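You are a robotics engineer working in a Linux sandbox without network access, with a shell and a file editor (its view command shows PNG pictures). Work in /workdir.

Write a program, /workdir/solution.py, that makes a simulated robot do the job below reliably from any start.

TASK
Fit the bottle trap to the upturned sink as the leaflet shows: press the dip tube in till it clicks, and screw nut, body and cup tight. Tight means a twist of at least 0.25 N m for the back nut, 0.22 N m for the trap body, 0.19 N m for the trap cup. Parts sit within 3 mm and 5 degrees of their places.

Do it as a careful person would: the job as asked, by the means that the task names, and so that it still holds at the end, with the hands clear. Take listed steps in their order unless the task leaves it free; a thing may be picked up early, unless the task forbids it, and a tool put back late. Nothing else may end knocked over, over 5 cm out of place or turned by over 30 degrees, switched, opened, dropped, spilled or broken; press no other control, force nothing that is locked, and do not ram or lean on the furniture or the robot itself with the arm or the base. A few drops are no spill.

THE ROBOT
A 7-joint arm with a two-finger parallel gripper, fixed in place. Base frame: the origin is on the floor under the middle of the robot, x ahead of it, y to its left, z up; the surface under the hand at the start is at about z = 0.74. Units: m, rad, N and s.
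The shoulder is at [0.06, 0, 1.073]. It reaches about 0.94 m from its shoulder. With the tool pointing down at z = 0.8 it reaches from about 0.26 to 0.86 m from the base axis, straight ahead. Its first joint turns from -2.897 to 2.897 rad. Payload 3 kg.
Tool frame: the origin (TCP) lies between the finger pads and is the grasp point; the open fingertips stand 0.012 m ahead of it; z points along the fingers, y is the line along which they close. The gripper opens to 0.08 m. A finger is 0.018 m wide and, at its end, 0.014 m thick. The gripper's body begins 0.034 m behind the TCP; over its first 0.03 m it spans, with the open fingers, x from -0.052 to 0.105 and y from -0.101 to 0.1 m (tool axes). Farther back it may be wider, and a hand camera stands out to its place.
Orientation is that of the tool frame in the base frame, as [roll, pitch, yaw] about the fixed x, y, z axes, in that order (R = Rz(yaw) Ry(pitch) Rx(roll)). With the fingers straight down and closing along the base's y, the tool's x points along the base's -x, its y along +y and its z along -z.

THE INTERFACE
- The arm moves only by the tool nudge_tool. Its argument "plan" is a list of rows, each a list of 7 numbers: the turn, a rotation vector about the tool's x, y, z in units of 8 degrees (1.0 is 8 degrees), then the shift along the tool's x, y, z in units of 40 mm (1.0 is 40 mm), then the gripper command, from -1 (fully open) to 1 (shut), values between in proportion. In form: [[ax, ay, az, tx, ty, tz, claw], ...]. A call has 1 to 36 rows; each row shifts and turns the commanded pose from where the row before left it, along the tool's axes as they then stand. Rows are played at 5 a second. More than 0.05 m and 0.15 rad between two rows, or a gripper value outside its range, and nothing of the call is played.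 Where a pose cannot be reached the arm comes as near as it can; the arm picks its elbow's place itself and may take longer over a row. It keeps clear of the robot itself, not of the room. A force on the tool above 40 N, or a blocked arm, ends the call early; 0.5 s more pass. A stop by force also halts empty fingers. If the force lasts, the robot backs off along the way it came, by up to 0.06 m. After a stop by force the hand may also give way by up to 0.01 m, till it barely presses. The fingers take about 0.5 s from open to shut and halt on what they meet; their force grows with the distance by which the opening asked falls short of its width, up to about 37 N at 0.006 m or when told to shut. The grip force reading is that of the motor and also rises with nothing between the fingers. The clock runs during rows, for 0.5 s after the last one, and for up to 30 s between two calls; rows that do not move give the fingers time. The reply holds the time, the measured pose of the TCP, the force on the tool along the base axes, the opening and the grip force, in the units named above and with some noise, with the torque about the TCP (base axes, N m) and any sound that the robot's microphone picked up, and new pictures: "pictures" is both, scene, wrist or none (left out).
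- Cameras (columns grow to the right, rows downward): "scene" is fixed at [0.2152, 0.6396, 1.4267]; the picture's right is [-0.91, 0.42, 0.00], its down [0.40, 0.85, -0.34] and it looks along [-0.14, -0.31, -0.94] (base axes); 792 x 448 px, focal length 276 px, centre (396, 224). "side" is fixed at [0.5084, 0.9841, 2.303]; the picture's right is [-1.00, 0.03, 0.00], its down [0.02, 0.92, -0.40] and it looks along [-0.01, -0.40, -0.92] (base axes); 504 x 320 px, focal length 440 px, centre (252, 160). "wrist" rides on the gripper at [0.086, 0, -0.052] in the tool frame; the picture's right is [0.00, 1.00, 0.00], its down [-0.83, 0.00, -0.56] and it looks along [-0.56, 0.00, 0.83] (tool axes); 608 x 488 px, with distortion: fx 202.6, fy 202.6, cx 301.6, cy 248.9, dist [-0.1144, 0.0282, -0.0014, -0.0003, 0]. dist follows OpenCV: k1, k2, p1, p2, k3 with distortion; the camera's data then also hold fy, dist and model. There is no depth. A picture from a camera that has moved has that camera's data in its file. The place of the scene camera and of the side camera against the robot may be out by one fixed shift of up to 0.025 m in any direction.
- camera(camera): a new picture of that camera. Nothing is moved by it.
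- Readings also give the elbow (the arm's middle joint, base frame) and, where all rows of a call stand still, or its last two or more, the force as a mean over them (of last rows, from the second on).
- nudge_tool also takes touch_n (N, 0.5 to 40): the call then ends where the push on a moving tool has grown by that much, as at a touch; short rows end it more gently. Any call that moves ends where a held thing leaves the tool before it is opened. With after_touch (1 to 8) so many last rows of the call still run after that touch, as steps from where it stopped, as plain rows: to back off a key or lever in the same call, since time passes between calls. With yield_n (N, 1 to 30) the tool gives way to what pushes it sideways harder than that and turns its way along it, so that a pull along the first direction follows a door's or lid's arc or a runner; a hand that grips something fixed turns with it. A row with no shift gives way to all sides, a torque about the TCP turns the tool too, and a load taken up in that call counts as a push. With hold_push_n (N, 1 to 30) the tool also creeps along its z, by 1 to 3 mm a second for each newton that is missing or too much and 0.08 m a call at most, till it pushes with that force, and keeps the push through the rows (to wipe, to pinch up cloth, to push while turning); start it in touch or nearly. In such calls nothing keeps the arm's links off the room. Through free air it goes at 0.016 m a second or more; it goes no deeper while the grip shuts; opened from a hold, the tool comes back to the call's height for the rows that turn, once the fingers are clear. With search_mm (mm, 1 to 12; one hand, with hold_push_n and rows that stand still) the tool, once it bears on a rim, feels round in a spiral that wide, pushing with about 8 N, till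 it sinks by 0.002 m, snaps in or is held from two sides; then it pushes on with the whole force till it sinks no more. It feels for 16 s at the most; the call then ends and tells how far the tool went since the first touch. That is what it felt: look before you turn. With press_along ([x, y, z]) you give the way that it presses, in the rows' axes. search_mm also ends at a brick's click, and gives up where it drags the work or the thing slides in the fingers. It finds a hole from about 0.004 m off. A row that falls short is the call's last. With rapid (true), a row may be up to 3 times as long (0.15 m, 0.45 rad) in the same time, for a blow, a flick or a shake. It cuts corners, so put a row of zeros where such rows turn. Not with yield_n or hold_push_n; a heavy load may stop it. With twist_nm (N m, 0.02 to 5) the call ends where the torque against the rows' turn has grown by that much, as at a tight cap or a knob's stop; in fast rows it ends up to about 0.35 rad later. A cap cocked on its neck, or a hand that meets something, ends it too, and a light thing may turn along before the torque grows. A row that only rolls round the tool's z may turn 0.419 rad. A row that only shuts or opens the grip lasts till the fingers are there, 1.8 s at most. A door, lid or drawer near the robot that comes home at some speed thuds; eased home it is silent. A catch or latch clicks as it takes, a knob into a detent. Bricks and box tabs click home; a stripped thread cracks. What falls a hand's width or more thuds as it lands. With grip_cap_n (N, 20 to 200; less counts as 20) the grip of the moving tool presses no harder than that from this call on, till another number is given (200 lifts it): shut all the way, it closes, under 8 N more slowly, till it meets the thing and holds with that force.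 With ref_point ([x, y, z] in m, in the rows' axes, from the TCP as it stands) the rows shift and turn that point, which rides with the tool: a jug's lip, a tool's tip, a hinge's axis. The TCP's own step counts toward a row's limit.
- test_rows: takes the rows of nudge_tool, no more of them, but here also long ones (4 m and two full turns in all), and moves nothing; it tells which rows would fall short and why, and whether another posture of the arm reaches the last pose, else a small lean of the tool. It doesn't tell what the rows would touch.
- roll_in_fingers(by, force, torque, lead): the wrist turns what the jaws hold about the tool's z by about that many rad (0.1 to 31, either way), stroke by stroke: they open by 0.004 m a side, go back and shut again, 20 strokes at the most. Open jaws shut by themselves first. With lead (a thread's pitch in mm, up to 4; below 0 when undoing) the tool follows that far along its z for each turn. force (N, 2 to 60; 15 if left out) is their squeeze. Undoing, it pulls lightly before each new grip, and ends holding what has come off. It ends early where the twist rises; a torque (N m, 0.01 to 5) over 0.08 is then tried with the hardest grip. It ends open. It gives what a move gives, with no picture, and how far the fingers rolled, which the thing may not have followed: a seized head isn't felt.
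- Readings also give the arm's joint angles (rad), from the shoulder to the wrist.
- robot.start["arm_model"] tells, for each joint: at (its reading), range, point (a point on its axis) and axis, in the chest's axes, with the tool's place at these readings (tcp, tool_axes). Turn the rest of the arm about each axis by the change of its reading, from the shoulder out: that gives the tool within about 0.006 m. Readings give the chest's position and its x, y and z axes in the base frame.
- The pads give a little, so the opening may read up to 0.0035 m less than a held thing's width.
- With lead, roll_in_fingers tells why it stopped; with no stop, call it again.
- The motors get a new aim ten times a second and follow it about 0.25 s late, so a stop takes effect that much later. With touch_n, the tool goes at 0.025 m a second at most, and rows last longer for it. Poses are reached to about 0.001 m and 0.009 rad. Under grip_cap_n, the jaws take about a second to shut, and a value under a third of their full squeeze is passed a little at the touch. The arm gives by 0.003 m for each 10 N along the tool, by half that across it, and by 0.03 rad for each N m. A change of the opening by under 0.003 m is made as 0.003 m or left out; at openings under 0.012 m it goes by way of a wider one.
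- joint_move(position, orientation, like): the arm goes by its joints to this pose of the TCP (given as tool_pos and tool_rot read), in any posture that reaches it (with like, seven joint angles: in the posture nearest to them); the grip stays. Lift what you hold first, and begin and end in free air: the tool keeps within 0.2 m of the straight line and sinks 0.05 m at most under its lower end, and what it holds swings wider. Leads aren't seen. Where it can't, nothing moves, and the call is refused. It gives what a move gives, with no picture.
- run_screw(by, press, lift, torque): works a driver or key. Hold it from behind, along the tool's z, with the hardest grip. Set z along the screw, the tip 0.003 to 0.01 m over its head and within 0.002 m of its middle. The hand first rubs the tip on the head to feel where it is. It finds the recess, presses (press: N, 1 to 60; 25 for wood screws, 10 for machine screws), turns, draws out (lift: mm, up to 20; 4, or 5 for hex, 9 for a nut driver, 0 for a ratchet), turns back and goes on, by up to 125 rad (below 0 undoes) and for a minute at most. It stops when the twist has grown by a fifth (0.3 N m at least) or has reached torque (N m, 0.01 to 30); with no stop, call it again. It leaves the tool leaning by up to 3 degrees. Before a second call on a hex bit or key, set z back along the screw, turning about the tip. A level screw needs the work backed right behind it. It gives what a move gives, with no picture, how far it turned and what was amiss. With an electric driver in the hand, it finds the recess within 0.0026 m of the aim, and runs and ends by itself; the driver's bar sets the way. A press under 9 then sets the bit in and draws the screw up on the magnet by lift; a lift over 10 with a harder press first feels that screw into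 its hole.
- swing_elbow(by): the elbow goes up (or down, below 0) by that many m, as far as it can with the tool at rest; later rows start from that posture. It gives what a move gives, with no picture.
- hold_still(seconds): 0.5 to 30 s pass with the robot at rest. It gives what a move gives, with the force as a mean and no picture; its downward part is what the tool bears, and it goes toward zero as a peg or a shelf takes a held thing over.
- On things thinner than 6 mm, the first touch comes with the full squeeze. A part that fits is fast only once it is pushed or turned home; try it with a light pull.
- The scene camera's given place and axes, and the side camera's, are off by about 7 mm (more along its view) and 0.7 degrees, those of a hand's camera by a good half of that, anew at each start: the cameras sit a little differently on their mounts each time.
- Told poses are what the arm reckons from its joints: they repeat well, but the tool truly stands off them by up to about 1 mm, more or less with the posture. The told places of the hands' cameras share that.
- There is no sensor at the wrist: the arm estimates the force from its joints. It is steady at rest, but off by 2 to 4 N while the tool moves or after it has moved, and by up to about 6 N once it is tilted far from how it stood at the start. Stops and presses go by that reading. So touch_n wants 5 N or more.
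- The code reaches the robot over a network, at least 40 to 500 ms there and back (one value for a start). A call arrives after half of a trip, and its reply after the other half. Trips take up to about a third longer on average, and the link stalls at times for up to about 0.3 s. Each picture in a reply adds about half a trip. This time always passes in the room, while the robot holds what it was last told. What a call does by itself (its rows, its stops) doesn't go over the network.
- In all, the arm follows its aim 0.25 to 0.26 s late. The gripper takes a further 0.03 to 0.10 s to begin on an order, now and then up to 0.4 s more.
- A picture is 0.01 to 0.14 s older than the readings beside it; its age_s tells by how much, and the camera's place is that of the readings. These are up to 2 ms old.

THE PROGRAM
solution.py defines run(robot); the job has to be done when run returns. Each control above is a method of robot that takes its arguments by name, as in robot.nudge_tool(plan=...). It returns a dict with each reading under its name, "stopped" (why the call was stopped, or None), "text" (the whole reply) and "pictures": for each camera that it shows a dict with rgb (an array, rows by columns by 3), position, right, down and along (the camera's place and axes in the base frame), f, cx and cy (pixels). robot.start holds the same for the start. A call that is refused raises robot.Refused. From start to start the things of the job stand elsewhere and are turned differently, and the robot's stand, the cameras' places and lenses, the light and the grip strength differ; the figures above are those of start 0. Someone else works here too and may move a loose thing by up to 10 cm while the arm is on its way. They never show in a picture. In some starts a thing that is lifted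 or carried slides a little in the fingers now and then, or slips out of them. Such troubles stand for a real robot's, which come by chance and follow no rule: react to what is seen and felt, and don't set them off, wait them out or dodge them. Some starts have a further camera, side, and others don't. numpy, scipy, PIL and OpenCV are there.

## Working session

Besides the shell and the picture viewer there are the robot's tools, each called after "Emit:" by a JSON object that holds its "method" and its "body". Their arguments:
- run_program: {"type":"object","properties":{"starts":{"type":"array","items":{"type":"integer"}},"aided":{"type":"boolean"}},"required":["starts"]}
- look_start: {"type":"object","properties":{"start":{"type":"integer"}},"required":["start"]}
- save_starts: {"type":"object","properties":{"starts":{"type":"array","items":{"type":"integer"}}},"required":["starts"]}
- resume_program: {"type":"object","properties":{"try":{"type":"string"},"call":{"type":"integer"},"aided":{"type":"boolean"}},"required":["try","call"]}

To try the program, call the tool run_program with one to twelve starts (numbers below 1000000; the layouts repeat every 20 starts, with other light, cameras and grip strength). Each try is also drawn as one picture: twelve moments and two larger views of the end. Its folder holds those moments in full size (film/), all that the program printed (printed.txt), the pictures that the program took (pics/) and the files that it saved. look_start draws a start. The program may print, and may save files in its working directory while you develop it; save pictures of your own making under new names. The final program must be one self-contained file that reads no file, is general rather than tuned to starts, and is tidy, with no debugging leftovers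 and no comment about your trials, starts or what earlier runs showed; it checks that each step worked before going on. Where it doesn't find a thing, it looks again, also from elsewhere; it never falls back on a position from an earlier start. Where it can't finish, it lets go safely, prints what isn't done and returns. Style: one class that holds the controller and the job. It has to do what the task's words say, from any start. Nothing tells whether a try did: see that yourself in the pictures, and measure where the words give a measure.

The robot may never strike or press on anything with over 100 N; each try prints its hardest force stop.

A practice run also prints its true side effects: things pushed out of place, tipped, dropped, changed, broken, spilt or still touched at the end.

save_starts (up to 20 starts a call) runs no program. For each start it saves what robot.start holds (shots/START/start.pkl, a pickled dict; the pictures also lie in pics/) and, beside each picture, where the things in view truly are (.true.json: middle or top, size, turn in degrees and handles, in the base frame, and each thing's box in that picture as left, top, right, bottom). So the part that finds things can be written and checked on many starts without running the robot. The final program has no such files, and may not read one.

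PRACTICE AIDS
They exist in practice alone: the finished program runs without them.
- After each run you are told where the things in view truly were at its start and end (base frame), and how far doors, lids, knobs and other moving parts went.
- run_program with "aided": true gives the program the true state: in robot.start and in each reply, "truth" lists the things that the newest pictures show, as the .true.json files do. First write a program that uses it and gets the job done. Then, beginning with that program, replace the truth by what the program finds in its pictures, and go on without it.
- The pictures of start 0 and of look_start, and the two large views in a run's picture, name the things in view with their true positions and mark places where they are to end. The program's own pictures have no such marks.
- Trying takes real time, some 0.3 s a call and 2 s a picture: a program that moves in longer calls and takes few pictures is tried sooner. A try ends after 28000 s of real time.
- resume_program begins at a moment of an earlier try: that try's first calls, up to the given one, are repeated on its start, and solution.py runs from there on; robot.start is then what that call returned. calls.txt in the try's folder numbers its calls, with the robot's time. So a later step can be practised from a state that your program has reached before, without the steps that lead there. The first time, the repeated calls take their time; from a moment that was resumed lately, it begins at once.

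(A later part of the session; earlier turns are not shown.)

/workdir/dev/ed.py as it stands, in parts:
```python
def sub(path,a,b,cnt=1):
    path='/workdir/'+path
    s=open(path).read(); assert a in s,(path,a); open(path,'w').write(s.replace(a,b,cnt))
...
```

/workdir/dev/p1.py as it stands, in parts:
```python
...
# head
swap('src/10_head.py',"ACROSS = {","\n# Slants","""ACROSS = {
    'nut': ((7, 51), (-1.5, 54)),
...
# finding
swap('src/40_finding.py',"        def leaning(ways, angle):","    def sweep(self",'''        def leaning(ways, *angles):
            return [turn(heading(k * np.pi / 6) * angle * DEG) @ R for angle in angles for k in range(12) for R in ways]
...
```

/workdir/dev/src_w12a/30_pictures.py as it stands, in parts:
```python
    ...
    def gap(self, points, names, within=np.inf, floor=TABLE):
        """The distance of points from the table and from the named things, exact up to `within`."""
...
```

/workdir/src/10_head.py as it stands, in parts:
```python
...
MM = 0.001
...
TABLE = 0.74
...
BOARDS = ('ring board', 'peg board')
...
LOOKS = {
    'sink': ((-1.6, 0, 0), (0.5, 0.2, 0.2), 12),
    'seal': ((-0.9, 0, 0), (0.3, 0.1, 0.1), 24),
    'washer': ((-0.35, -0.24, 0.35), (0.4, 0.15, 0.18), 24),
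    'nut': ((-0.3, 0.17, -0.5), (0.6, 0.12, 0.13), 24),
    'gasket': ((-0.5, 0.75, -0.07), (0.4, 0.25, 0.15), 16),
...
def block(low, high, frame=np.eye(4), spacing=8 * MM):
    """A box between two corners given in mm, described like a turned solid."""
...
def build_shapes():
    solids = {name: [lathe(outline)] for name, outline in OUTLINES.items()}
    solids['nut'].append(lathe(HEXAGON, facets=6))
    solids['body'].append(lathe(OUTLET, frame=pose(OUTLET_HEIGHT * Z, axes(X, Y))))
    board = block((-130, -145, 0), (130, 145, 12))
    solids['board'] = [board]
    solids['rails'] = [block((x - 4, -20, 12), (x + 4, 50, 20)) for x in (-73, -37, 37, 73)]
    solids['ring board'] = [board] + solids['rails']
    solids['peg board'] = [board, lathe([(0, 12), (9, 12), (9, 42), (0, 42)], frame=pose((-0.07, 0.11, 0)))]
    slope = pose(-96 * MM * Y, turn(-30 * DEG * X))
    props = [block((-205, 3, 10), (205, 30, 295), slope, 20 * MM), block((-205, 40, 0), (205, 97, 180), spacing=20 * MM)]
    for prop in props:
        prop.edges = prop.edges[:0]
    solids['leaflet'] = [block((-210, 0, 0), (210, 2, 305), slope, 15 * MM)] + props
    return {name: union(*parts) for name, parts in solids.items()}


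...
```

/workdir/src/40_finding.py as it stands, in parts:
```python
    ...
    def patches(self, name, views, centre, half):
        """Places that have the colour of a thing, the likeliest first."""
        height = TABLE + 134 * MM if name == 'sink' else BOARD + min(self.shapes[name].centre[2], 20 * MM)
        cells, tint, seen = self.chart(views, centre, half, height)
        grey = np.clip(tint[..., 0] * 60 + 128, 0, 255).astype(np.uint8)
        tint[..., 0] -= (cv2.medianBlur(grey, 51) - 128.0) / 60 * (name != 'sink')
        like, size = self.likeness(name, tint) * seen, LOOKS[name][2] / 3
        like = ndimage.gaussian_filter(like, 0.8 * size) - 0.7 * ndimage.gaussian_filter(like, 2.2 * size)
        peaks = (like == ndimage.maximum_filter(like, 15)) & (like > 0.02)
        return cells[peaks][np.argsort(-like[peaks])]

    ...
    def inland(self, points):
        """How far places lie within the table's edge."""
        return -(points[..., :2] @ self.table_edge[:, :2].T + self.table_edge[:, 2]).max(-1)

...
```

```bash
cd /workdir; cat src/80_job.py src/90_run.py; cat dev/t60.py
```

```text
    # ------------------------------------------------------------------ the job

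    def axis(self, height=0.0):
        """The point of the stack's axis at a height (mm) over the table."""
        return self.things['sink'][:3, 3] * [1, 1, 0] + (TABLE + height * MM) * Z

    def near_axis(self, name):
        return name in self.things and np.linalg.norm((self.centre(name) - self.axis())[:2]) < 0.04

    def track_stack(self, views):
        """Follows the sink, by the body on it where it is out of view; returns whether it was about where expected."""
        found = self.held != 'tube' and self.track_sink(views)
        if not found and 'body' in self.done:
            old, hiders = self.things['body'], self.others('body', 'leaflet', *BOARDS)
            T = self.fit('body', old, views, SWIVELLING, hiders, (3, 2, 1.5, 1, 1))
            found = self.score('body', T, views, hiders, 0.1) > SURE['body']
            if found and np.linalg.norm((T - old)[:3, 3]) > 3 * MM:
                self.shift_sink(shifted(self.things['sink'], (T - old)[:3, 3]))
        if not found:
            self.locate_sink()
        return found

    def seen_on_stack(self, name):
        """Looks for a part on the stack and records its pose; returns whether it is there."""
        rim, _, home = HEIGHTS[name]
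        target = home + min(2 * self.shapes[name].centre[2] / MM, 70)
        views = self.look_at(self.axis(target), 0.17, lean=0.2)
        if not self.track_stack(views):
            views = self.look_at(self.axis(target), 0.17, lean=0.2)
        yaws = {'nut': np.arange(4) * 15, 'body': np.arange(24) * 15}.get(name, [0])
        leans = {'seal': (12, 30, 48), 'washer': (12, 30, 48), 'nut': (15,), 'gasket': (12, 25)}.get(name, ())
        leans = [(X, 0)] + [(heading(k * np.pi / 6), lean * DEG) for lean in leans for k in range(12)]
        guesses = [pose(self.axis(height) + 21 * MM * (1 - np.cos(lean)) * np.cross(hinge, Z),
                        turn(hinge * lean) @ turn(Z * yaw * DEG))
                   for yaw in yaws for hinge, lean in leans for height in np.arange(home, min(rim, home + 50) + 6, 8)
                   if lean < 20 * DEG or height > rim - 16]
        shifts = np.concatenate([level_grid(4 * MM, 2 * MM) + lift * MM * Z for lift in np.arange(-4, 4, 1.5)])
        hiders = self.others(name, 'leaflet', *BOARDS)
        poses = [self.fit(name, T, views, [3 * MM] * 3 + [0.1] * 3, hiders, (2, 1.5, 1, 1))
                 for T in self.sweep(name, views, guesses, shifts, hiders)[:5]]
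        poses += [self.fit(name, pose(T[:3, 3], axes(Z, T[:3, 0])), views, (MM, MM, 2 * MM, 0.001, 0.001, 0.05), hiders,
                           (1.5, 1, 1)) for T in poses[:2]]
        merit, T = max(((self.merit(name, T, views, 0.15) + 0.03 * (tilt_of(T) < DEG), T) for T in poses),
                       key=lambda item: item[0])
        if merit > SURE[name]:
            self.things[name] = T
        return merit > SURE[name]

    def off_axis(self, name):
        """How far the middle of a part's own axis lies beside the stack's."""
        return (place(self.things[name], self.shapes[name].centre * Z) - self.axis()) * (X + Y)

    def inspect(self, name):
        """Whether a part is seen at home; one that is neither fast nor on its way there counts as loose again."""
        seen = self.seen_on_stack(name)
        bottom, tilt = (self.things[name][2, 3] - TABLE) / MM, tilt_of(self.things[name]) / DEG
        started = seen and all(np.less((np.linalg.norm(self.off_axis(name)) / MM, tilt, bottom), STARTED[name]))
        if name in self.stacked:
            self.stacked.remove(name)
        if started or name in self.fast:
            self.stacked.append(name)
        return started and tilt < 11 and bottom < HEIGHTS[name][2] + 3.5

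    def fitting_turn(self, name):
        """The turn about the axis at which the held part is best set on the stack."""
        options, unload = [], np.linalg.inv(self.load)
        for yaw in np.arange(18) * 20 * DEG:
            T = pose(self.axis(max(HEIGHTS[name][1], 112)), turn(Z * yaw)) @ unload
            room = self.room(T, self.span + 11 * MM)
            posture = self.posture(T) if room > -4 * MM else None
            if posture is not None:
                wanted = -2.4 if name in THREADED else 0
                options.append((self.strain(posture) + 0.2 * abs(posture[6] - wanted) - 50 * min(room, 0.01), yaw))
        if not options:
            raise RuntimeError(f'the {name} cannot be brought to the sink as it is held')
        return turn(Z * min(options)[1])

    def hover(self, name):
        """Brings the held part just over the stack, true to its axis; returns its turn about that axis."""
        height, R = HEIGHTS[name][0], None
        for attempt in range(6):
            if R is None:
                R = self.fitting_turn(name)
                self.travel(*(pose(self.axis(level), R) @ np.linalg.inv(self.load)
                              for level in (height + 30, max(HEIGHTS[name][1], 112))))
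            else:
                self.move(pose(self.axis(height + 9), R) @ np.linalg.inv(self.load), 8 * MM)
            view = self.picture()
            self.check_load(view)
            if not self.track_stack([view]):
                R = None
            elif np.linalg.norm(self.things[name][:3, 3] - self.axis(height + 9)) < 2 * MM + 0.5 * MM * attempt:
                return R
        raise RuntimeError(f'the {name} does not come to rest over the sink')

    def lower(self, height):
        """Lets the held part down till it touches or its bottom is at a height (mm); returns the height reached."""
        def level():
            return ((self.tool @ self.load)[2, 3] - TABLE) / MM

        self.rise((height - level()) * MM, MM, touch_n=6)
        return level()

    def set_on(self, name):
        """Sets the held part on the stack, feeling round for the way where it lands on a rim."""
        rim, entered, _ = HEIGHTS[name]
        through = rim - 8 if name == 'washer' else min(entered + 10, (rim + entered) / 2)
        R, unload, height = self.hover(name), np.linalg.inv(self.load), rim
        for aside in PROBES:
            self.move(pose(self.axis(height + (6 if name == 'seal' else 3)) + aside, R) @ unload, 3 * MM)
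            height = self.lower(entered - 0.5 * (name in LAID_ON) - 3 * (name in THREADED))
            if name in LAID_ON or height < through:
                break
            self.rise(3.5 * MM)
        else:
            if name == 'tube':
                self.chamfers[0] = min(self.chamfers[0], 1) - 0.6
            self.rise((rim + 15 - height) * MM, 5 * MM)
            raise RuntimeError(f'the {name} does not find its way')
        self.stacked.append(name)
        if name in THREADED and self.tool[2, 2] < -np.cos(2 * DEG):
            self.held = None
            return
        self.rise(0.7 * MM)
        self.release()
        self.withdraw()

    def stand_over(self, height, opening, facing):
        """Brings the tool upright over the stack, its fingertips at a height (mm), true to the axis."""
        self.grip(opening)
        for _ in range(3):
            self.travel(pose(self.axis(height + 12), self.downward(facing)))
            if self.track_stack([self.picture()]):
                break
        self.move(pose(self.axis(height + 12), self.downward(facing)))

    def square_to(self, way):
        """The bearing for the camera, away from the robot, at which the fingers close along a given way."""
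        outward = bearing(self.axis())
        return outward + (bearing(way) - outward) % np.pi - np.pi / 2

    def comb(self, name):
        """Strokes a ring that hangs on the tail down with the fingertips, first nudging its high side off the rim."""
        rim, high = HEIGHTS[name][0], -heading(bearing(self.things[name][:3, 2]))
        facing = self.square_to(high)
        if tilt_of(self.things[name]) > 20 * DEG:
            self.stand_over(rim + 24, 0, facing)
            for height, way, pace in ((rim + 36, -12, 10), (rim + 14, -12, 2), (rim + 14, 7, 1.5), (rim + 30, 7, 8)):
                self.move(pose(self.axis(height) + way * MM * high, self.downward(facing)), pace * MM, touch_n=7)
        self.stand_over(rim + 18, 47 * MM, facing)
        self.rise(self.axis(HEIGHTS[name][2] + 20)[2] - self.tool[2, 3], 1.5 * MM, touch_n=7)
        self.rise(self.axis(160)[2] - self.tool[2, 3], 8 * MM)
        return self.inspect(name)

    def press(self, name, opening):
        """Presses a part with the fingertips, harder and harder till it clicks; returns its bottom's height (mm)."""
        length = 2 * self.shapes[name].centre[2]
        self.stand_over((place(self.things[name], length * Z)[2] - TABLE) / MM + 10, opening, bearing(self.axis()))
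        self.rise(-20 * MM, MM, touch_n=6)
        self.sounds = ''
        for force in (12, 18, 23, 27, 30, 30):
            self.push(force)
            bottom = (self.tool[2, 3] - 12 * MM - length - TABLE) / MM
            if self.clicked() if name == 'tube' else force > 20 and bottom < HEIGHTS[name][2] + 1.5:
                break
        self.push(*range(force - 8, 4, -8), 2)
        self.rise(0.03, 8 * MM)
        return bottom

    def clicked(self):
        return 'snap' in self.sounds or 'click' in self.sounds

    def seat_gasket(self):
        """Nudges the gasket into the middle of the bore and presses it in; returns whether it is home."""
        rim, _, home = HEIGHTS['gasket']
        for _ in range(3):
            if np.linalg.norm(self.off_axis('gasket')) < 1.1 * MM and tilt_of(self.things['gasket']) < 6 * DEG:
                break
            self.stand_over(rim + 22, 64 * MM, self.square_to(self.off_axis('gasket')))
            self.rise(-20.5 * MM, MM, touch_n=6)
            self.grip(38 * MM)
            self.grip(56 * MM)
            self.rise(0.03, 8 * MM)
            self.inspect('gasket')
        return 'gasket' in self.stacked and abs(self.press('gasket', 24 * MM) - home) < 1.5 and self.inspect('gasket')

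    def resists_pull(self):
        """Tries the tube with a light pull."""
        self.grip(44 * MM)
        fast = not self.move(pose(self.axis(HEIGHTS['tube'][2] + 94), self.aim[:3, :3]), 1.5 * MM, touch_n=8)
        if fast:
            self.grip(0)
            fast = self.rise(8 * MM, 0.5 * MM, touch_n=6)
            self.grip(44 * MM)
        self.rise(0.03, 8 * MM)
        return fast

    def seat_tube(self):
        """Presses the tube in; returns whether it is fast. One that goes down but does not hold is the wrong way up."""
        home = HEIGHTS['tube'][2]
        if self.press('tube', 12 * MM) < home + 3.5 and (self.clicked() or self.resists_pull()):
            self.things['tube'] = pose(self.axis(home))
            return True
        self.fast.discard('tube')
        if self.inspect('tube'):
            self.stacked.remove('tube')
            self.chamfers = [-np.inf, 0]
        return False

    def regrip(self, name):
        """Takes a threaded part anew from above, with the wrist wound back."""
        width, _, (low,) = GRIPS[name]
        if self.load is None:
            top = (self.things[name][2, 3] - TABLE + 2 * self.shapes[name].centre[2]) / MM
            self.stand_over(max(top, 134) + 10, (width + 18) * MM, bearing(self.axis()) + 2.6)
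        else:
            self.things[name] = self.tool @ self.load
            self.grip((width + 18) * MM)
        T, angle = self.things[name], -2.6 - self.joints[6]
        if name == 'nut':
            angle += (bearing(T[:3, :3].T @ self.tool[:3, 1]) - angle + np.pi / 6) % (np.pi / 3) - np.pi / 6
        self.roll(angle, 0.4)
        bottom = max((T[2, 3] - TABLE) / MM, HEIGHTS[name][2])
        goal = pose(self.axis(bottom + low + 12), axes(-Z, self.aim[:3, 0]))
        if self.move(goal, 3 * MM, **{'touch_n': 8} if self.load is None else {}):
            raise RuntimeError(f'the fingers met the {name}')
        self.grip(0)
        if abs(self.reading['opening'] / MM - width) > 2.5:
            raise RuntimeError(f'the fingers do not sit well on the {name}')
        self.load = np.linalg.inv(self.tool) @ T

    def tighten(self, name):
        """Turns on in small steps, pressing the sink down; returns whether the twist is well over what is asked."""
        twists, tight = [0.2], False
        while not tight and len(twists) < 40 and (len(twists) < 8 or np.mean(twists[-6:]) > 0.13):
            if self.joints[6] > 1.9:
                self.push(2)
                self.regrip(name)
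            self.play([(Z * (0.015 if twists[-1] > 0.25 else 0.03), np.zeros(3))] + [STILL] * 3, hold_push_n=16)
            twists.append(self.reading['ft_torque'][2])
            tight = twists[-1] > 0.7 or min(twists[-2:]) > 0.52 or len(twists) > 12 and min(twists[-12:]) > 0.36
        self.push(2)
        return tight

    def screw(self, name):
        """Screws a part down stroke by stroke; returns whether it came tight."""
        tight, heights = False, []
        while not tight and len(heights) < 14:
            if heights or self.load is None or self.joints[6] > 0:
                self.regrip(name)
            if not heights:
                self.push(4, 8)
            stopped = self.roll(min(STROKE, 1.75 - self.joints[6]), 0.128, 2, hold_push_n=14, twist_nm=0.38)
            if not stopped:
                self.push(2)
            heights.append(((self.tool @ self.load)[2, 3] - TABLE) / MM)
            stuck = len(heights) > 3 and heights[-4] - heights[-1] < 1.2
            if heights[-1] < HEIGHTS[name][2] + 2.5 and (stopped or stuck):
                tight = self.tighten(name)
            elif stuck:
                break
            elif stopped:
                self.roll(-0.8, 0.128)
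        self.things[name], self.load = self.tool @ self.load, None
        self.grip((GRIPS[name][0] + 18) * MM)
        self.rise(0.04, 8 * MM)
        return tight

    def attempt(self, name):
        """Takes a part on from wherever it is; returns whether it is then fitted."""
        at_home = (name in self.stacked or self.near_axis(name)) and self.inspect(name)
        if name not in self.stacked:
            self.fetch(name)
            self.set_on(name)
            at_home = name in ('seal', 'washer', 'gasket') and self.inspect(name)
        if name not in self.stacked:
            return False
        if name in ('seal', 'washer'):
            return at_home or self.comb(name)
        if name not in THREADED:
            return self.seat_gasket() if name == 'gasket' else self.seat_tube()
        was_fast = name in self.fast
        if not self.screw(name):
            return False
        self.fast.add(name)
        return self.inspect(name) or was_fast

    def install(self, name):
        """Fits one part, trying again where something goes wrong; after a knock or a vain search all is found anew."""
        searches, lost = 0, False
        for _ in range(10):
            setbacks = searches + self.knocks
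            try:
                if lost:
                    self.locate_sink()
                    self.spot_parts()
                    lost = False
                if self.attempt(name):
                    return
            except self.troubles as trouble:
                print(f'{name}: {trouble}')
                searches += isinstance(trouble, LookupError)
                self.let_go()
            lost = lost or searches + self.knocks > setbacks
            if searches > 2 or self.knocks > 3:
                break
        raise RuntimeError(f'the {name} could not be fitted')

    def let_go(self):
        """Puts down what the hand holds, opens it and lifts it clear."""
        if self.held and self.reading['opening'] > self.opening + 2 * MM:
            try:
                self.put_down()
            except self.troubles as trouble:
                print(f'putting down: {trouble}')
        if self.held:
            T = self.tool @ self.load
            self.things[self.held] = self.resting(self.held, T[:3, :3], place(T, self.shapes[self.held].centre))
            self.chamfers = [None, None]
        self.held = self.load = None
        try:
            self.grip(max(self.reading['opening'], self.span) + 14 * MM)
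            self.rise(0.04, 8 * MM)
        except self.troubles as trouble:
            print(f'letting go: {trouble}')

    def run(self):
        try:
            self.survey()
            for name in PARTS:
                self.install(name)
                self.done.append(name)
                print(f'{name}: fitted')
            self.rise(0.06)
        except Exception as trouble:
            print(f'Stopped: {trouble}. Not done: {", ".join(name for name in PARTS if name not in self.done)}.')
            self.let_go()


def run(robot):
    TrapFitter(robot).run()
from off import *
cases=pickle.load(open('patch_cases.pkl','rb'))+[('052_start42',147,'tube',np.array([0.5545,-0.012,0.7526]),np.array([0.638,0.021,0.768]))]
def patches(f,name,chart,variant):
    cells,tint,seen=chart; tint=tint.copy()
    on=f.inland(cells)>-0.01
    grey=np.clip(tint[...,0]*60+128,0,255).astype(np.uint8)
    tint[...,0]-=(cv2.medianBlur(grey,51)-128.0)/60
    if variant>=1: seen=seen&on
    if variant>=2:
        off=f.gap(cells*(X+Y)+Z*0.746,BOARDS,0.02,-1)>0.012
        k={2:0.5,3:0.3,4:0}[variant]
        tint[off,0]=LOOKS[name][0][0]+k*(tint[off,0]-LOOKS[name][0][0])
    like,size=f.likeness(name,tint)*seen,LOOKS[name][2]/3
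    like=ndimage.gaussian_filter(like,0.8*size)-0.7*ndimage.gaussian_filter(like,2.2*size)
    peaks=(like==ndimage.maximum_filter(like,15))&(like>0.02)
    s=cells[peaks][np.argsort(-like[peaks])]
    return s[f.inland(s)>-0.02]
tables={}; res=[]
for run,n,name,c,mid in cases:
    if run not in tables: tables[run]=with_table(run)[0].table_edge
    f,v=replay(run,n+1); views=[replay(run,n)[1],v]; f.table_edge=tables[run]; f.things.pop(name,None)
    chart=f.chart(views,mid,0.24,BOARD+min(f.shapes[name].centre[2],20*MM))
    ranks=[]
    for variant in range(5):
        s=patches(f,name,chart,variant); d=np.abs((s-c)[:,:2]).max(1)<(0.04 if name in('tube','body') else 0.022)
        ranks.append(d.argmax() if d.any() else 99)
    wood=f.gap((c*(X+Y)+Z*0.746)[None],BOARDS,0.02,-1)[0]>0
    res.append((name,wood,ranks))
    if max(ranks)>2: print(run,n,name,'wood' if wood else 'board',ranks,'rs %.0f'%(1000*np.linalg.norm((c-f.axis())[:2])),flush=True)
for name in PARTS:
    for w in (0,1):
        r=np.array([x[2] for x in res if x[0]==name and x[1]==w])
        if len(r): print(name,'wood' if w else 'board',len(r),'top1',(r==0).sum(0),'found',(r<(12 if name in('tube','body') else 5)).sum(0))
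```

```bash
cd /workdir; cp -r src dev/src_w13a; cat > /tmp/e.py <<'EOF'
import sys; sys.path.insert(0,'dev')
from ed import *
sub('src/40_finding.py','''        grey = np.clip(tint[..., 0] * 60 + 128, 0, 255).astype(np.uint8)
        tint[..., 0] -= (cv2.medianBlur(grey, 51) - 128.0) / 60 * (name != 'sink')
''','''        if name != 'sink':
            grey = np.clip(tint[..., 0] * 60 + 128, 0, 255).astype(np.uint8)
            tint[..., 0] -= (cv2.medianBlur(grey, 51) - 128.0) / 60
            seen &= self.inland(cells) > -0.01
        if name == 'tube':
            on_wood = self.gap(cells * (X + Y) + TABLE * Z, BOARDS, 0.02, -1) > 0.012
            tint[on_wood, 0] = (tint[on_wood, 0] + LOOKS[name][0][0]) / 2
''')
sub('src/10_head.py','''    props = [block((-205, 3, 10), (205, 30, 295), slope, 20 * MM), block((-205, 40, 0), (205, 97, 180), spacing=20 * MM)]
''','''    props = [block((-205, 3, 10), (205, 30, 295), slope, 20 * MM),
             block((-205, 40, 0), (205, 97, 180), spacing=20 * MM)]
''')
EOF
python /tmp/e.py; awk 'length>120{print FILENAME": "FNR}' src/*.py; cat dev/mk.sh dev/sum.sh; cat dev/harness.py; ls runs | tail -15
```

```text
# mk.sh [resume-state|-] [stop-after]
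cd /workdir; cat src/*.py dev/harness.py > solution.py
[ -n "$1" ] && [ "$1" != - ] && sed -i "s#^RESUME = None#RESUME = '$(realpath $1)'#" solution.py
[ -n "$2" ] && sed -i "s#^STOP_AFTER = None#STOP_AFTER = '$2'#" solution.py
python -c "import solution" && rm -f log.txt
# sum.sh run-folders : only the unusual lines
for r in "$@"; do echo "=== $r"; grep -E 'REFUSED|leant|blocked|Traceback|chamfer view|locate_sink|> comb|> put_down|< tighten = F|resists|ARMROOM|> drag|passed its limit|< press = F|thud|crack|< (pick|hover|set_on|screw|put_down|measure_chamfer|press|comb) = RAISED' $r/log.txt | cut -c1-170; echo lowers: $(grep '< lower' $r/log.txt | awk '{printf "%s ", $5}' | tr ' ' '\n' | uniq -c | awk '{printf "%s x%s, ", $2, $1}'); done


# ---------------------------------------------------------------- development harness
import pickle, time, traceback, os, sys
np.set_printoptions(precision=1, suppress=True, linewidth=220)
RESUME = None
STOP_AFTER = None
NAMES={'sink':'upturned steel sink','seal':'rubber seal','washer':'plastic washer','nut':'back nut','gasket':'stepped gasket','body':'trap body','tube':'dip tube','cup':'trap cup','leaflet':'leaflet'}
LOG = open('log.txt', 'w', buffering=1)
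class Done(BaseException): pass
class Spy(TrapFitter):
    ncall = 0; depth = 0; truth = {}; nimg = 0; last_views = (); npic = 0
    def log(self, *a): print(f'[{self.ncall} {self.reading["clock"]:.0f}s]', '  ' * self.depth, *a, file=LOG)
    def call(self, control, aim, **k):
        try:
            return super().call(control, aim, **k)
        except self.robot.Refused as e:
            self.log('REFUSED', control, e); raise
        finally:
            self.ncall += 1; r = self.reading
            if r.get('truth') and k.get('pictures'): self.truth = {t['name']: t for t in r['truth']}
            opts = {a: b for a, b in k.items() if a not in ('plan', 'position', 'orientation', 'like')}
            if control == 'joint_move' and r['stopped']: opts['like'] = np.round(k['like'], 2).tolist()
            extra = [l for l in r['text'].split('\n') if l.split(':')[0] not in ('clock','tool_pos','tool_rot','wrist_force','ft_torque','opening','grip_force','joint angles','elbow','chest position','chest axes','mean force','stops so far',"joints allow a turn about the tool's z of")]
            self.log('.', control[:5], len(k.get('plan', '')), opts or '', 'p', np.array(r['tool_pos']) * 1000, 'e', (self.tool - self.aim)[:3, 3] * 1000, 'F', np.array(r['wrist_force']), 'tz %.2f' % r['ft_torque'][2], 'op %.1f' % (r['opening'] * 1000), 'q', ' '.join('%.2f' % x for x in r['joint angles']), (lambda g: 'ARMROOM %.0f' % (g * 1000) if g < 0.012 else '')(self.arm_room(self.joints[None])), ' | '.join(extra)[:260] if not k.get('pictures') else (r['stopped'] or ''), r.get('heard') or '')
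    def develop(self, picture):
        v = super().develop(picture); v.rgb = picture['rgb']; self.npic += 1; v.n = self.npic; self.last_views = (list(self.last_views) + [v])[-3:]
        pickle.dump(dict(call=self.ncall, pic={k: x for k, x in picture.items() if k != 'rgb'}, reading={k: x for k, x in self.reading.items() if k != 'pictures'},
                         state={k: x for k, x in vars(self).items() if k in ('things', 'load', 'held', 'mount', 'told_mount', 'stacked', 'done')}), open(f'm{v.n:03d}.pkl', 'wb'))
        cv2.imwrite(f'v{v.n:03d}.jpg', v.rgb[::-1, ::-1, ::-1], [cv2.IMWRITE_JPEG_QUALITY, 85])
        return v
    def err(self, name):
        t = self.truth.get(NAMES[name])
        if name not in self.things: return 'unknown'
        s = f'{name} at {self.centre(name) * 1000} tilt {tilt_of(self.things[name]) / DEG:.1f}'
        return s + (f' err {(self.centre(name) - t["centre"]) * 1000} true tilt {t.get("tilt")}' if t else '')
    def draw(self, tag, name, views, shape=None):
        ims = []
        if name not in self.things: return
        for v in views:
            T = self.things[name]; c = np.round(self.project(v, self.centre(name))); half, scale = 110, 2
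            im = cv2.getRectSubPix(v.rgb[:, :, ::-1].copy(), (2 * half + 1, 2 * half + 1), (float(c[0]), float(c[1])))
            im = (255 * (cv2.resize(im, None, fx=scale, fy=scale, interpolation=cv2.INTER_CUBIC) / 255.) ** 0.75).astype('uint8')
            for n, sh, col in ((name, shape or name, (0, 255, 0)), ('sink', 'sink', (255, 0, 255))):
                p, t, o, _ = self.contour(v, sh, self.things[n], self.others(n, 'leaflet', *BOARDS))
                for q in (self.project(v, p) - c + half + 0.5) * scale - 0.5: cv2.circle(im, (int(q[0] * 16), int(q[1] * 16)), 12, col, -1, cv2.LINE_AA, 4)
            im = im[::-1, ::-1].copy(); cv2.putText(im, f'{self.ncall} {tag} {name} v{v.n}', (4, 16), 0, 0.55, (0, 255, 255), 1); ims.append(im)
        for im in ims:
            self.nimg += 1; cv2.imwrite(f'o{self.nimg:03d}_{tag}_{name}.jpg', im, [cv2.IMWRITE_JPEG_QUALITY, 90])
    def save(self, tag):
        keep = {k: v for k, v in vars(self).items() if k not in ('robot', 'troubles', 'shapes', 'reading', 'last_views') and not callable(v)}
        pickle.dump(keep, open(f's_{tag}_{self.ncall}.pkl', 'wb'))
def brief(x):
    if isinstance(x, np.ndarray): return str(x[:3, 3] * 1000) if x.shape == (4, 4) else str(x * 1000) if x.shape == (3,) else 'arr'
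    if isinstance(x, SimpleNamespace): return f'plan(cost {x.cost:.1f} slant {np.arccos(np.clip(-x.grasp[2,2],-1,1))/DEG:.0f} h {x.grasp[2,3]*1000:.0f} op {x.opening*1000:.0f} skew {x.skew/DEG:.0f})' if hasattr(x, 'cost') else 'view'
    if isinstance(x, (list, tuple)): return '[' + ','.join(brief(y) for y in x[:4]) + ']'
    return f'{x:.3f}' if isinstance(x, float) else str(x)
def spy(method, after=None, quiet=False):
    inner = getattr(TrapFitter, method)
    def outer(self, *a, **k):
        if method == 'install': self.save(a[0])
        if not quiet: self.log('>', method, *map(brief, a))
        self.depth += 1; t0 = time.time(); r = None
        try:
            r = inner(self, *a, **k); return r
        except Exception as e:
            r = 'RAISED ' + repr(e)
            if not isinstance(e, (RuntimeError, self.robot.Refused)) and type(e) is not LookupError: self.log(traceback.format_exc())
            raise
        finally:
            self.depth -= 1
            try: note = after(self, *a) if after else ''
            except Exception as e: note = repr(e)
            self.log('<', method, *(map(brief, a[:1]) if quiet else ()), '=', brief(r), note or '', '(%.0fs)' % (time.time() - t0))
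            if method == 'install' and a[0] == STOP_AFTER: raise Done
    setattr(Spy, method, outer)
def a_survey(f):
    return '\n   '.join([''] + [f.err(n) for n in ('sink',) + PARTS] + [f'mount {(f.mount - f.told_mount)[:3, 3] * 1000}'])
def a_loose(f, name, *a): f.draw('loose', name, f.last_views[-2:]); return f.err(name)
def a_stack(f, name): f.draw('stack', name, f.last_views[-2:]); return f.err(name) + ' ' + f.err('sink')
def a_load(f, view, *a):
    n = f.held; f.draw('load', n, [view], f'held {n}' if f'held {n}' in f.shapes else n)
    return f'{f.err(n)} load {f.load[:3, 3] * 1000} axis {f.load[:3, 2] * 100}'
for m in ('install', 'fetch', 'look_closely', 'locate_sink', 'pick', 'put_down', 'hover', 'set_on', 'comb', 'press', 'screw', 'regrip', 'tighten', 'let_go', 'measure_chamfer', 'resists_pull', 'inspect', 'stand_over', 'drag', 'seat_gasket', 'seat_tube', 'spot_parts'):
    if hasattr(TrapFitter, m): spy(m)
spy('survey', a_survey); spy('locate', a_loose); spy('seen_on_stack', a_stack); spy('check_load', a_load, True)
spy('track_stack', lambda f, v: f.err('sink') + ' axis %s' % (f.axis() * 1000), True)
for m in ('plan_grasp', 'lower', 'chamfer', 'match', 'plan_rest'): spy(m, None, True)
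def restore(robot, path):
    f = Spy.__new__(Spy); vars(f).update(pickle.load(open(path, 'rb'))); f.robot, f.reading, f.shapes = robot, robot.start, build_shapes()
    f.depth = 0; f.aim = f.tool; f.troubles = (RuntimeError, ValueError, LookupError, robot.Refused); vars(f).setdefault('tried', []); vars(f).setdefault('fast', set()); vars(f).setdefault('knocks', 0); vars(f).setdefault('dead_ends', [])
    if 'overview' in vars(f):
        keep = f.things; f.things = {k: T for k, T in keep.items() if k not in PARTS}; f.spot_table(f.overview); f.things = keep; del f.overview
    return f
def run(robot):
    t0 = time.time()
    if RESUME:
        f = restore(robot, RESUME); f.survey = lambda: None; inner = f.install
        f.install = lambda name: None if name in f.done else inner(name)
    else:
        f = Spy(robot)
    try: f.run()
    except Done: pass
    print('calls', f.ncall, 'pics', f.npic, 'clock', f.reading['clock'], 'real %.0f' % (time.time() - t0))
051_start3
051_start32
051_start5
051_start9
052_start40
052_start41
052_start42
052_start43
052_start44
052_start45
052_start46
052_start47
052_start48
052_start49
053_start48
```

```bash
cd /workdir; sh dev/mk.sh; grep -n '^RESUME\|^STOP_AFTER' solution.py
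```

```text
1859:RESUME = None
1860:STOP_AFTER = None
```

Emit:
{"method": "run_program", "body": {"starts": [50,51,52,53,54,55,56,57,58,59,60,61]}}

```text
start 50: the program ran to its end; ended at 888 s after 438 calls; force stops 0; side effects: none; picture: runs/054_start50/film.png
truly, at the start (base frame, m): upturned steel sink middle [0.46, 0.376, 0.807], turned 136.0 degrees; rubber seal middle [0.255, 0.579, 0.762], turned -41.0 degrees; plastic washer middle [0.172, 0.651, 0.762], turned -41.0 degrees; stepped gasket middle [0.217, 0.759, 0.757], turned -105.0 degrees; back nut middle [0.339, 0.548, 0.756], turned 60.0 degrees; trap body middle [0.499, 0.137, 0.776], turned -155.0 degrees; dip tube middle [0.581, 0.207, 0.764], turned 35.0 degrees; trap cup middle [0.799, 0.16, 0.778], turned -152.0 degrees; parts board middle [0.203, 0.604, 0.75], turned -41.0 degrees
truly, at the end (base frame, m): upturned steel sink middle [0.461, 0.377, 0.807], turned 138.0 degrees; rubber seal middle [0.461, 0.377, 0.83], turned -140.0 degrees; back nut middle [0.461, 0.377, 0.844], turned -106.0 degrees; trap body middle [0.459, 0.364, 0.909], turned -100.0 degrees; trap cup middle [0.461, 0.377, 0.969], turned 70.0 degrees; leaflet middle [0.602, 0.625, 0.873], turned -45.0 degrees
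seal: fitted
washer: fitted
nut: fitted
gasket: fitted
body: the fingers do not sit well on the body
body: fitted
tube: fitted
cup: fitted
calls 438 pics 87 clock 888.3 real 1087

start 51: the program ran to its end; ended at 1032 s after 438 calls; force stops 0; side effects: none; picture: runs/054_start51/film.png
truly, at the start (base frame, m): upturned steel sink middle [0.383, 0.415, 0.807], turned -52.0 degrees; rubber seal middle [0.23, 0.605, 0.762], turned -45.0 degrees; plastic washer middle [0.152, 0.682, 0.762], turned -45.0 degrees; stepped gasket middle [0.098, 0.598, 0.757], turned -86.0 degrees; back nut middle [0.12, 0.77, 0.756], turned -79.0 degrees; trap body middle [0.573, 0.228, 0.777], turned 58.0 degrees; dip tube middle [0.761, 0.121, 0.764], turned -170.0 degrees; trap cup middle [0.68, 0.131, 0.778], turned -115.0 degrees; parts board middle [0.639, 0.171, 0.761], turned -41.0 degrees
truly, at the end (base frame, m): upturned steel sink middle [0.383, 0.416, 0.807], turned -52.0 degrees; rubber seal middle [0.383, 0.418, 0.83], turned -143.0 degrees; plastic washer middle [0.382, 0.415, 0.835], turned -28.0 degrees; stepped gasket middle [0.384, 0.417, 0.872], turned -45.0 degrees; back nut middle [0.383, 0.416, 0.844], turned -48.0 degrees; trap body middle [0.385, 0.402, 0.909], turned -80.0 degrees; dip tube middle [0.383, 0.416, 0.936], turned 10.0 degrees; trap cup middle [0.383, 0.416, 0.969], turned 142.0 degrees; leaflet middle [0.648, 0.561, 0.873], turned -48.0 degrees
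seal: fitted
washer: fitted
nut: fitted
gasket: fitted
body: fitted
tube: fitted
cup: fitted
calls 438 pics 79 clock 1031.4 real 1199

start 52: the program ran to its end; ended at 952 s after 470 calls; force stops 0; side effects: none; picture: runs/054_start52/film.png
truly, at the start (base frame, m): upturned steel sink middle [0.491, 0.37, 0.807], turned -50.0 degrees; rubber seal middle [0.326, 0.587, 0.762], turned -47.0 degrees; plastic washer middle [0.251, 0.668, 0.762], turned -47.0 degrees; stepped gasket middle [0.251, 0.565, 0.757], turned -8.0 degrees; back nut middle [0.394, 0.684, 0.759], turned 178.0 degrees; trap body middle [0.666, 0.174, 0.777], turned 34.0 degrees; dip tube middle [0.858, 0.29, 0.752], turned -114.0 degrees; trap cup middle [0.774, 0.094, 0.778], turned -13.0 degrees; parts board middle [0.714, 0.15, 0.761], turned -41.0 degrees
truly, at the end (base frame, m): upturned steel sink middle [0.491, 0.371, 0.807], turned -50.0 degrees; rubber seal middle [0.491, 0.371, 0.83], turned -128.0 degrees; plastic washer middle [0.49, 0.371, 0.835], turned -27.0 degrees; stepped gasket middle [0.492, 0.372, 0.872], turned 35.0 degrees; back nut middle [0.491, 0.371, 0.844], turned -42.0 degrees; trap body middle [0.488, 0.358, 0.909], turned -100.0 degrees; dip tube middle [0.491, 0.371, 0.936], turned 121.0 degrees; trap cup middle [0.491, 0.371, 0.969], turned -136.0 degrees; leaflet middle [0.729, 0.573, 0.873], turned -46.0 degrees
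seal: fitted
washer: fitted
nut: fitted
gasket: fitted
body: fitted
tube: fitted
cup: fitted
calls 470 pics 89 clock 952.2 real 1167

start 53: the program ran to its end; ended at 999 s after 457 calls; force stops 0; side effects: none; picture: runs/054_start53/film.png
truly, at the start (base frame, m): upturned steel sink middle [0.441, 0.226, 0.807], turned -72.0 degrees; rubber seal middle [0.265, 0.466, 0.762], turned -38.0 degrees; plastic washer middle [0.179, 0.534, 0.762], turned -38.0 degrees; stepped gasket middle [0.155, 0.464, 0.757], turned 29.0 degrees; back nut middle [0.346, 0.503, 0.759], turned 29.0 degrees; trap body middle [0.7, 0.087, 0.777], turned -141.0 degrees; dip tube middle [0.61, 0.051, 0.765], turned -96.0 degrees; trap cup middle [0.855, 0.025, 0.778], turned -68.0 degrees; parts board middle [0.213, 0.488, 0.75], turned -38.0 degrees
truly, at the end (base frame, m): upturned steel sink middle [0.441, 0.228, 0.807], turned -71.0 degrees; rubber seal middle [0.441, 0.227, 0.83], turned -157.0 degrees; back nut middle [0.441, 0.228, 0.844], turned -161.0 degrees; trap body middle [0.439, 0.214, 0.909], turned -99.0 degrees; trap cup middle [0.441, 0.228, 0.969], turned 125.0 degrees
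seal: fitted
washer: fitted
nut: fitted
gasket: the gasket is not where it was
gasket: fitted
body: fitted
tube: fitted
cup: fitted
calls 457 pics 85 clock 999.2 real 1223

start 54: the program ran to its end; ended at 1050 s after 467 calls; force stops 0; side effects: none; picture: runs/054_start54/film.png
truly, at the start (base frame, m): upturned steel sink middle [0.46, -0.121, 0.807], turned -85.0 degrees; rubber seal middle [0.497, 0.153, 0.762], turned -88.0 degrees; plastic washer middle [0.493, 0.263, 0.762], turned -88.0 degrees; stepped gasket middle [0.416, 0.218, 0.757], turned -123.0 degrees; back nut middle [0.621, 0.18, 0.759], turned 76.0 degrees; trap body middle [0.504, -0.321, 0.774], turned -152.0 degrees; dip tube middle [0.63, -0.519, 0.752], turned 5.0 degrees; trap cup middle [0.571, -0.444, 0.778], turned 83.0 degrees; parts board middle [0.48, 0.207, 0.75], turned -88.0 degrees
truly, at the end (base frame, m): upturned steel sink middle [0.462, -0.122, 0.807], turned -85.0 degrees; rubber seal middle [0.462, -0.123, 0.83], turned 171.0 degrees; plastic washer middle [0.461, -0.122, 0.835], turned -89.0 degrees; stepped gasket middle [0.462, -0.123, 0.872], turned 146.0 degrees; back nut middle [0.462, -0.122, 0.844], turned -165.0 degrees; trap body middle [0.449, -0.127, 0.909], turned -159.0 degrees; dip tube middle [0.462, -0.122, 0.936], turned -108.0 degrees; trap cup middle [0.462, -0.122, 0.969], turned -78.0 degrees
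seal: fitted
washer: fitted
nut: fitted
gasket: fitted
body: fitted
tube: fitted
cup: fitted
calls 467 pics 88 clock 1049.5 real 1276

start 55: the program ran to its end; ended at 1285 s after 564 calls; force stops 0; side effects: none; picture: runs/054_start55/film.png
truly, at the start (base frame, m): upturned steel sink middle [0.467, -0.064, 0.807], turned -86.0 degrees; rubber seal middle [0.462, 0.198, 0.762], turned -91.0 degrees; plastic washer middle [0.464, 0.308, 0.762], turned -91.0 degrees; stepped gasket middle [0.564, 0.241, 0.757], turned 30.0 degrees; back nut middle [0.508, 0.392, 0.756], turned -24.0 degrees; trap body middle [0.544, -0.331, 0.777], turned -162.0 degrees; dip tube middle [0.525, -0.492, 0.764], turned 78.0 degrees; trap cup middle [0.449, -0.364, 0.778], turned -120.0 degrees; parts board middle [0.448, 0.254, 0.75], turned -91.0 degrees
truly, at the end (base frame, m): upturned steel sink middle [0.468, -0.064, 0.807], turned -86.0 degrees; rubber seal middle [0.467, -0.064, 0.83], turned 169.0 degrees; plastic washer middle [0.467, -0.063, 0.835], turned -92.0 degrees; back nut middle [0.468, -0.064, 0.844], turned -19.0 degrees; trap body middle [0.457, -0.073, 0.909], turned -139.0 degrees; trap cup middle [0.468, -0.064, 0.969], turned 103.0 degrees
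seal: fitted
washer: fitted
nut: stopped in row 6: the held thing left the tool; the commanded pose is now the measured one
nut: fitted
gasket: fitted
body: stopped in row 4: the held thing left the tool; the commanded pose is now the measured one
body: fitted
tube: stopped in row 6: the held thing left the tool; the commanded pose is now the measured one
tube: fitted
cup: fitted
calls 564 pics 119 clock 1285.0 real 1335

start 56: the program ran to its end; ended at 1072 s after 550 calls; force stops 0; side effects: none; picture: runs/054_start56/film.png
truly, at the start (base frame, m): upturned steel sink middle [0.507, 0.326, 0.807], turned -49.0 degrees; rubber seal middle [0.358, 0.528, 0.762], turned -48.0 degrees; plastic washer middle [0.285, 0.611, 0.762], turned -48.0 degrees; stepped gasket middle [0.247, 0.542, 0.757], turned -98.0 degrees; back nut middle [0.459, 0.546, 0.759], turned -61.0 degrees; trap body middle [0.661, 0.193, 0.773], turned -72.0 degrees; dip tube middle [0.667, 0.082, 0.765], turned -81.0 degrees; trap cup middle [0.835, 0.161, 0.778], turned -31.0 degrees; parts board middle [0.31, 0.56, 0.75], turned -48.0 degrees
truly, at the end (base frame, m): upturned steel sink middle [0.509, 0.328, 0.807], turned -46.0 degrees; rubber seal middle [0.509, 0.327, 0.83], turned -131.0 degrees; plastic washer middle [0.508, 0.328, 0.835], turned -48.0 degrees; back nut middle [0.509, 0.328, 0.844], turned -166.0 degrees; trap body middle [0.502, 0.316, 0.909], turned -121.0 degrees; trap cup middle [0.509, 0.328, 0.969], turned -173.0 degrees
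seal: fitted
washer: fitted
nut: the held thing left the tool; the commanded pose is now the measured one
nut: fitted
gasket: fitted
body: there is no free way
body: the fingers do not sit well on the body
body: fitted
tube: fitted
cup: fitted
calls 550 pics 91 clock 1072.1 real 1260

start 57: the program ran to its end; ended at 900 s after 424 calls; force stops 1, the hardest at 40 N; side effects: none; picture: runs/054_start57/film.png
truly, at the start (base frame, m): upturned steel sink middle [0.381, 0.417, 0.807], turned -47.0 degrees; rubber seal middle [0.183, 0.589, 0.762], turned -42.0 degrees; plastic washer middle [0.101, 0.662, 0.762], turned -42.0 degrees; stepped gasket middle [0.121, 0.738, 0.757], turned 2.0 degrees; back nut middle [0.281, 0.641, 0.759], turned 124.0 degrees; trap body middle [0.518, 0.182, 0.774], turned 156.0 degrees; dip tube middle [0.616, 0.282, 0.765], turned -72.0 degrees; trap cup middle [0.709, 0.235, 0.778], turned 162.0 degrees; parts board middle [0.132, 0.614, 0.75], turned -42.0 degrees
truly, at the end (base frame, m): upturned steel sink middle [0.383, 0.418, 0.807], turned -44.0 degrees; rubber seal middle [0.381, 0.418, 0.83], turned -131.0 degrees; back nut middle [0.383, 0.418, 0.844], turned -85.0 degrees; trap body middle [0.385, 0.404, 0.909], turned -81.0 degrees; trap cup middle [0.383, 0.418, 0.969], turned 48.0 degrees
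seal: fitted
washer: fitted
nut: fitted
gasket: stopped in row 3: the force on the tool passed its limit at 40 N (the readings are from after the stop); the commanded pose is now the measured one
gasket: fitted
body: fitted
tube: fitted
cup: fitted
calls 424 pics 81 clock 900.1 real 1095

start 58: the program ran to its end; ended at 875 s after 421 calls; force stops 0; side effects: none; picture: runs/054_start58/film.png
truly, at the start (base frame, m): upturned steel sink middle [0.367, 0.391, 0.807], turned -38.0 degrees; rubber seal middle [0.197, 0.584, 0.762], turned -45.0 degrees; plastic washer middle [0.119, 0.662, 0.762], turned -45.0 degrees; stepped gasket middle [0.052, 0.608, 0.757], turned 111.0 degrees; back nut middle [0.129, 0.535, 0.759], turned -166.0 degrees; trap body middle [0.467, 0.129, 0.776], turned -178.0 degrees; dip tube middle [0.646, 0.264, 0.765], turned 22.0 degrees; trap cup middle [0.618, 0.169, 0.778], turned -9.0 degrees; parts board middle [0.61, 0.129, 0.761], turned -37.0 degrees; leaflet middle [0.573, 0.609, 0.873], turned -40.0 degrees
truly, at the end (base frame, m): upturned steel sink middle [0.366, 0.392, 0.807], turned -36.0 degrees; rubber seal middle [0.366, 0.393, 0.83], turned -127.0 degrees; back nut middle [0.366, 0.392, 0.844], turned -20.0 degrees; trap body middle [0.368, 0.379, 0.909], turned -80.0 degrees; trap cup middle [0.366, 0.392, 0.969], turned -130.0 degrees
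seal: fitted
washer: fitted
nut: fitted
gasket: fitted
body: fitted
tube: fitted
cup: fitted
calls 421 pics 84 clock 875.4 real 1059

start 59: the program ran to its end; ended at 845 s after 401 calls; force stops 0; side effects: none; picture: runs/054_start59/film.png
truly, at the start (base frame, m): upturned steel sink middle [0.48, 0.354, 0.807], turned -42.0 degrees; rubber seal middle [0.285, 0.509, 0.762], turned -53.0 degrees; plastic washer middle [0.22, 0.597, 0.762], turned -53.0 degrees; stepped gasket middle [0.331, 0.634, 0.757], turned 119.0 degrees; back nut middle [0.249, 0.418, 0.759], turned 170.0 degrees; trap body middle [0.614, 0.239, 0.77], turned 56.0 degrees; dip tube middle [0.676, 0.182, 0.764], turned -171.0 degrees; trap cup middle [0.834, 0.074, 0.778], turned 0.0 degrees; parts board middle [0.241, 0.544, 0.75], turned -53.0 degrees; leaflet middle [0.699, 0.518, 0.873], turned -47.0 degrees
truly, at the end (base frame, m): upturned steel sink middle [0.48, 0.355, 0.807], turned -41.0 degrees; back nut middle [0.48, 0.355, 0.844], turned -100.0 degrees; trap body middle [0.466, 0.354, 0.909], turned -177.0 degrees; trap cup middle [0.48, 0.355, 0.969], turned -118.0 degrees; leaflet middle [0.699, 0.518, 0.873], turned -47.0 degrees
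seal: fitted
washer: fitted
nut: fitted
gasket: fitted
body: fitted
tube: fitted
cup: fitted
calls 401 pics 78 clock 844.9 real 1051

start 60: the program ran to its end; ended at 1013 s after 407 calls; force stops 0; side effects: none; picture: runs/054_start60/film.png
truly, at the start (base frame, m): upturned steel sink middle [0.502, 0.364, 0.807], turned 26.0 degrees; rubber seal middle [0.338, 0.563, 0.762], turned -45.0 degrees; plastic washer middle [0.26, 0.641, 0.762], turned -45.0 degrees; stepped gasket middle [0.224, 0.548, 0.757], turned 44.0 degrees; back nut middle [0.407, 0.692, 0.756], turned -62.0 degrees; trap body middle [0.739, 0.215, 0.777], turned 6.0 degrees; dip tube middle [0.897, 0.195, 0.761], turned -46.0 degrees; trap cup middle [0.812, 0.074, 0.778], turned 148.0 degrees; parts board middle [0.742, 0.12, 0.761], turned -41.0 degrees
truly, at the end (base frame, m): upturned steel sink middle [0.503, 0.364, 0.807], turned 26.0 degrees; rubber seal middle [0.502, 0.364, 0.83], turned 37.0 degrees; plastic washer middle [0.502, 0.364, 0.835], turned -46.0 degrees; back nut middle [0.503, 0.364, 0.844], turned -135.0 degrees; trap body middle [0.5, 0.351, 0.909], turned -100.0 degrees; dip tube middle [0.503, 0.364, 0.936], turned -58.0 degrees; trap cup middle [0.503, 0.364, 0.969], turned 23.0 degrees
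seal: fitted
washer: fitted
nut: fitted
gasket: fitted
body: fitted
tube: fitted
cup: fitted
calls 407 pics 79 clock 1013.1 real 1128

start 61: the program ran to its end; ended at 1016 s after 529 calls; force stops 0; side effects: none; picture: runs/054_start61/film.png
truly, at the start (base frame, m): upturned steel sink middle [0.382, 0.369, 0.807], turned 142.0 degrees; rubber seal middle [0.246, 0.601, 0.762], turned -46.0 degrees; plastic washer middle [0.17, 0.681, 0.762], turned -46.0 degrees; stepped gasket middle [0.12, 0.592, 0.757], turned -108.0 degrees; back nut middle [0.168, 0.794, 0.756], turned 81.0 degrees; trap body middle [0.844, 0.218, 0.771], turned 3.0 degrees; dip tube middle [0.575, 0.177, 0.765], turned 63.0 degrees; trap cup middle [0.695, 0.176, 0.778], turned 64.0 degrees; parts board middle [0.197, 0.631, 0.75], turned -46.0 degrees
truly, at the end (base frame, m): upturned steel sink middle [0.383, 0.37, 0.807], turned 145.0 degrees; rubber seal middle [0.383, 0.37, 0.83], turned -124.0 degrees; plastic washer middle [0.383, 0.369, 0.835], turned -23.0 degrees; back nut middle [0.383, 0.37, 0.844], turned 156.0 degrees; trap body middle [0.385, 0.356, 0.909], turned -80.0 degrees; trap cup middle [0.383, 0.37, 0.969], turned -60.0 degrees
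seal: fitted
washer: fitted
nut: the nut does not find its way
nut: fitted
gasket: fitted
body: fitted
tube: fitted
cup: the cup is not where it was
cup: fitted
calls 529 pics 92 clock 1015.9 real 1194
```

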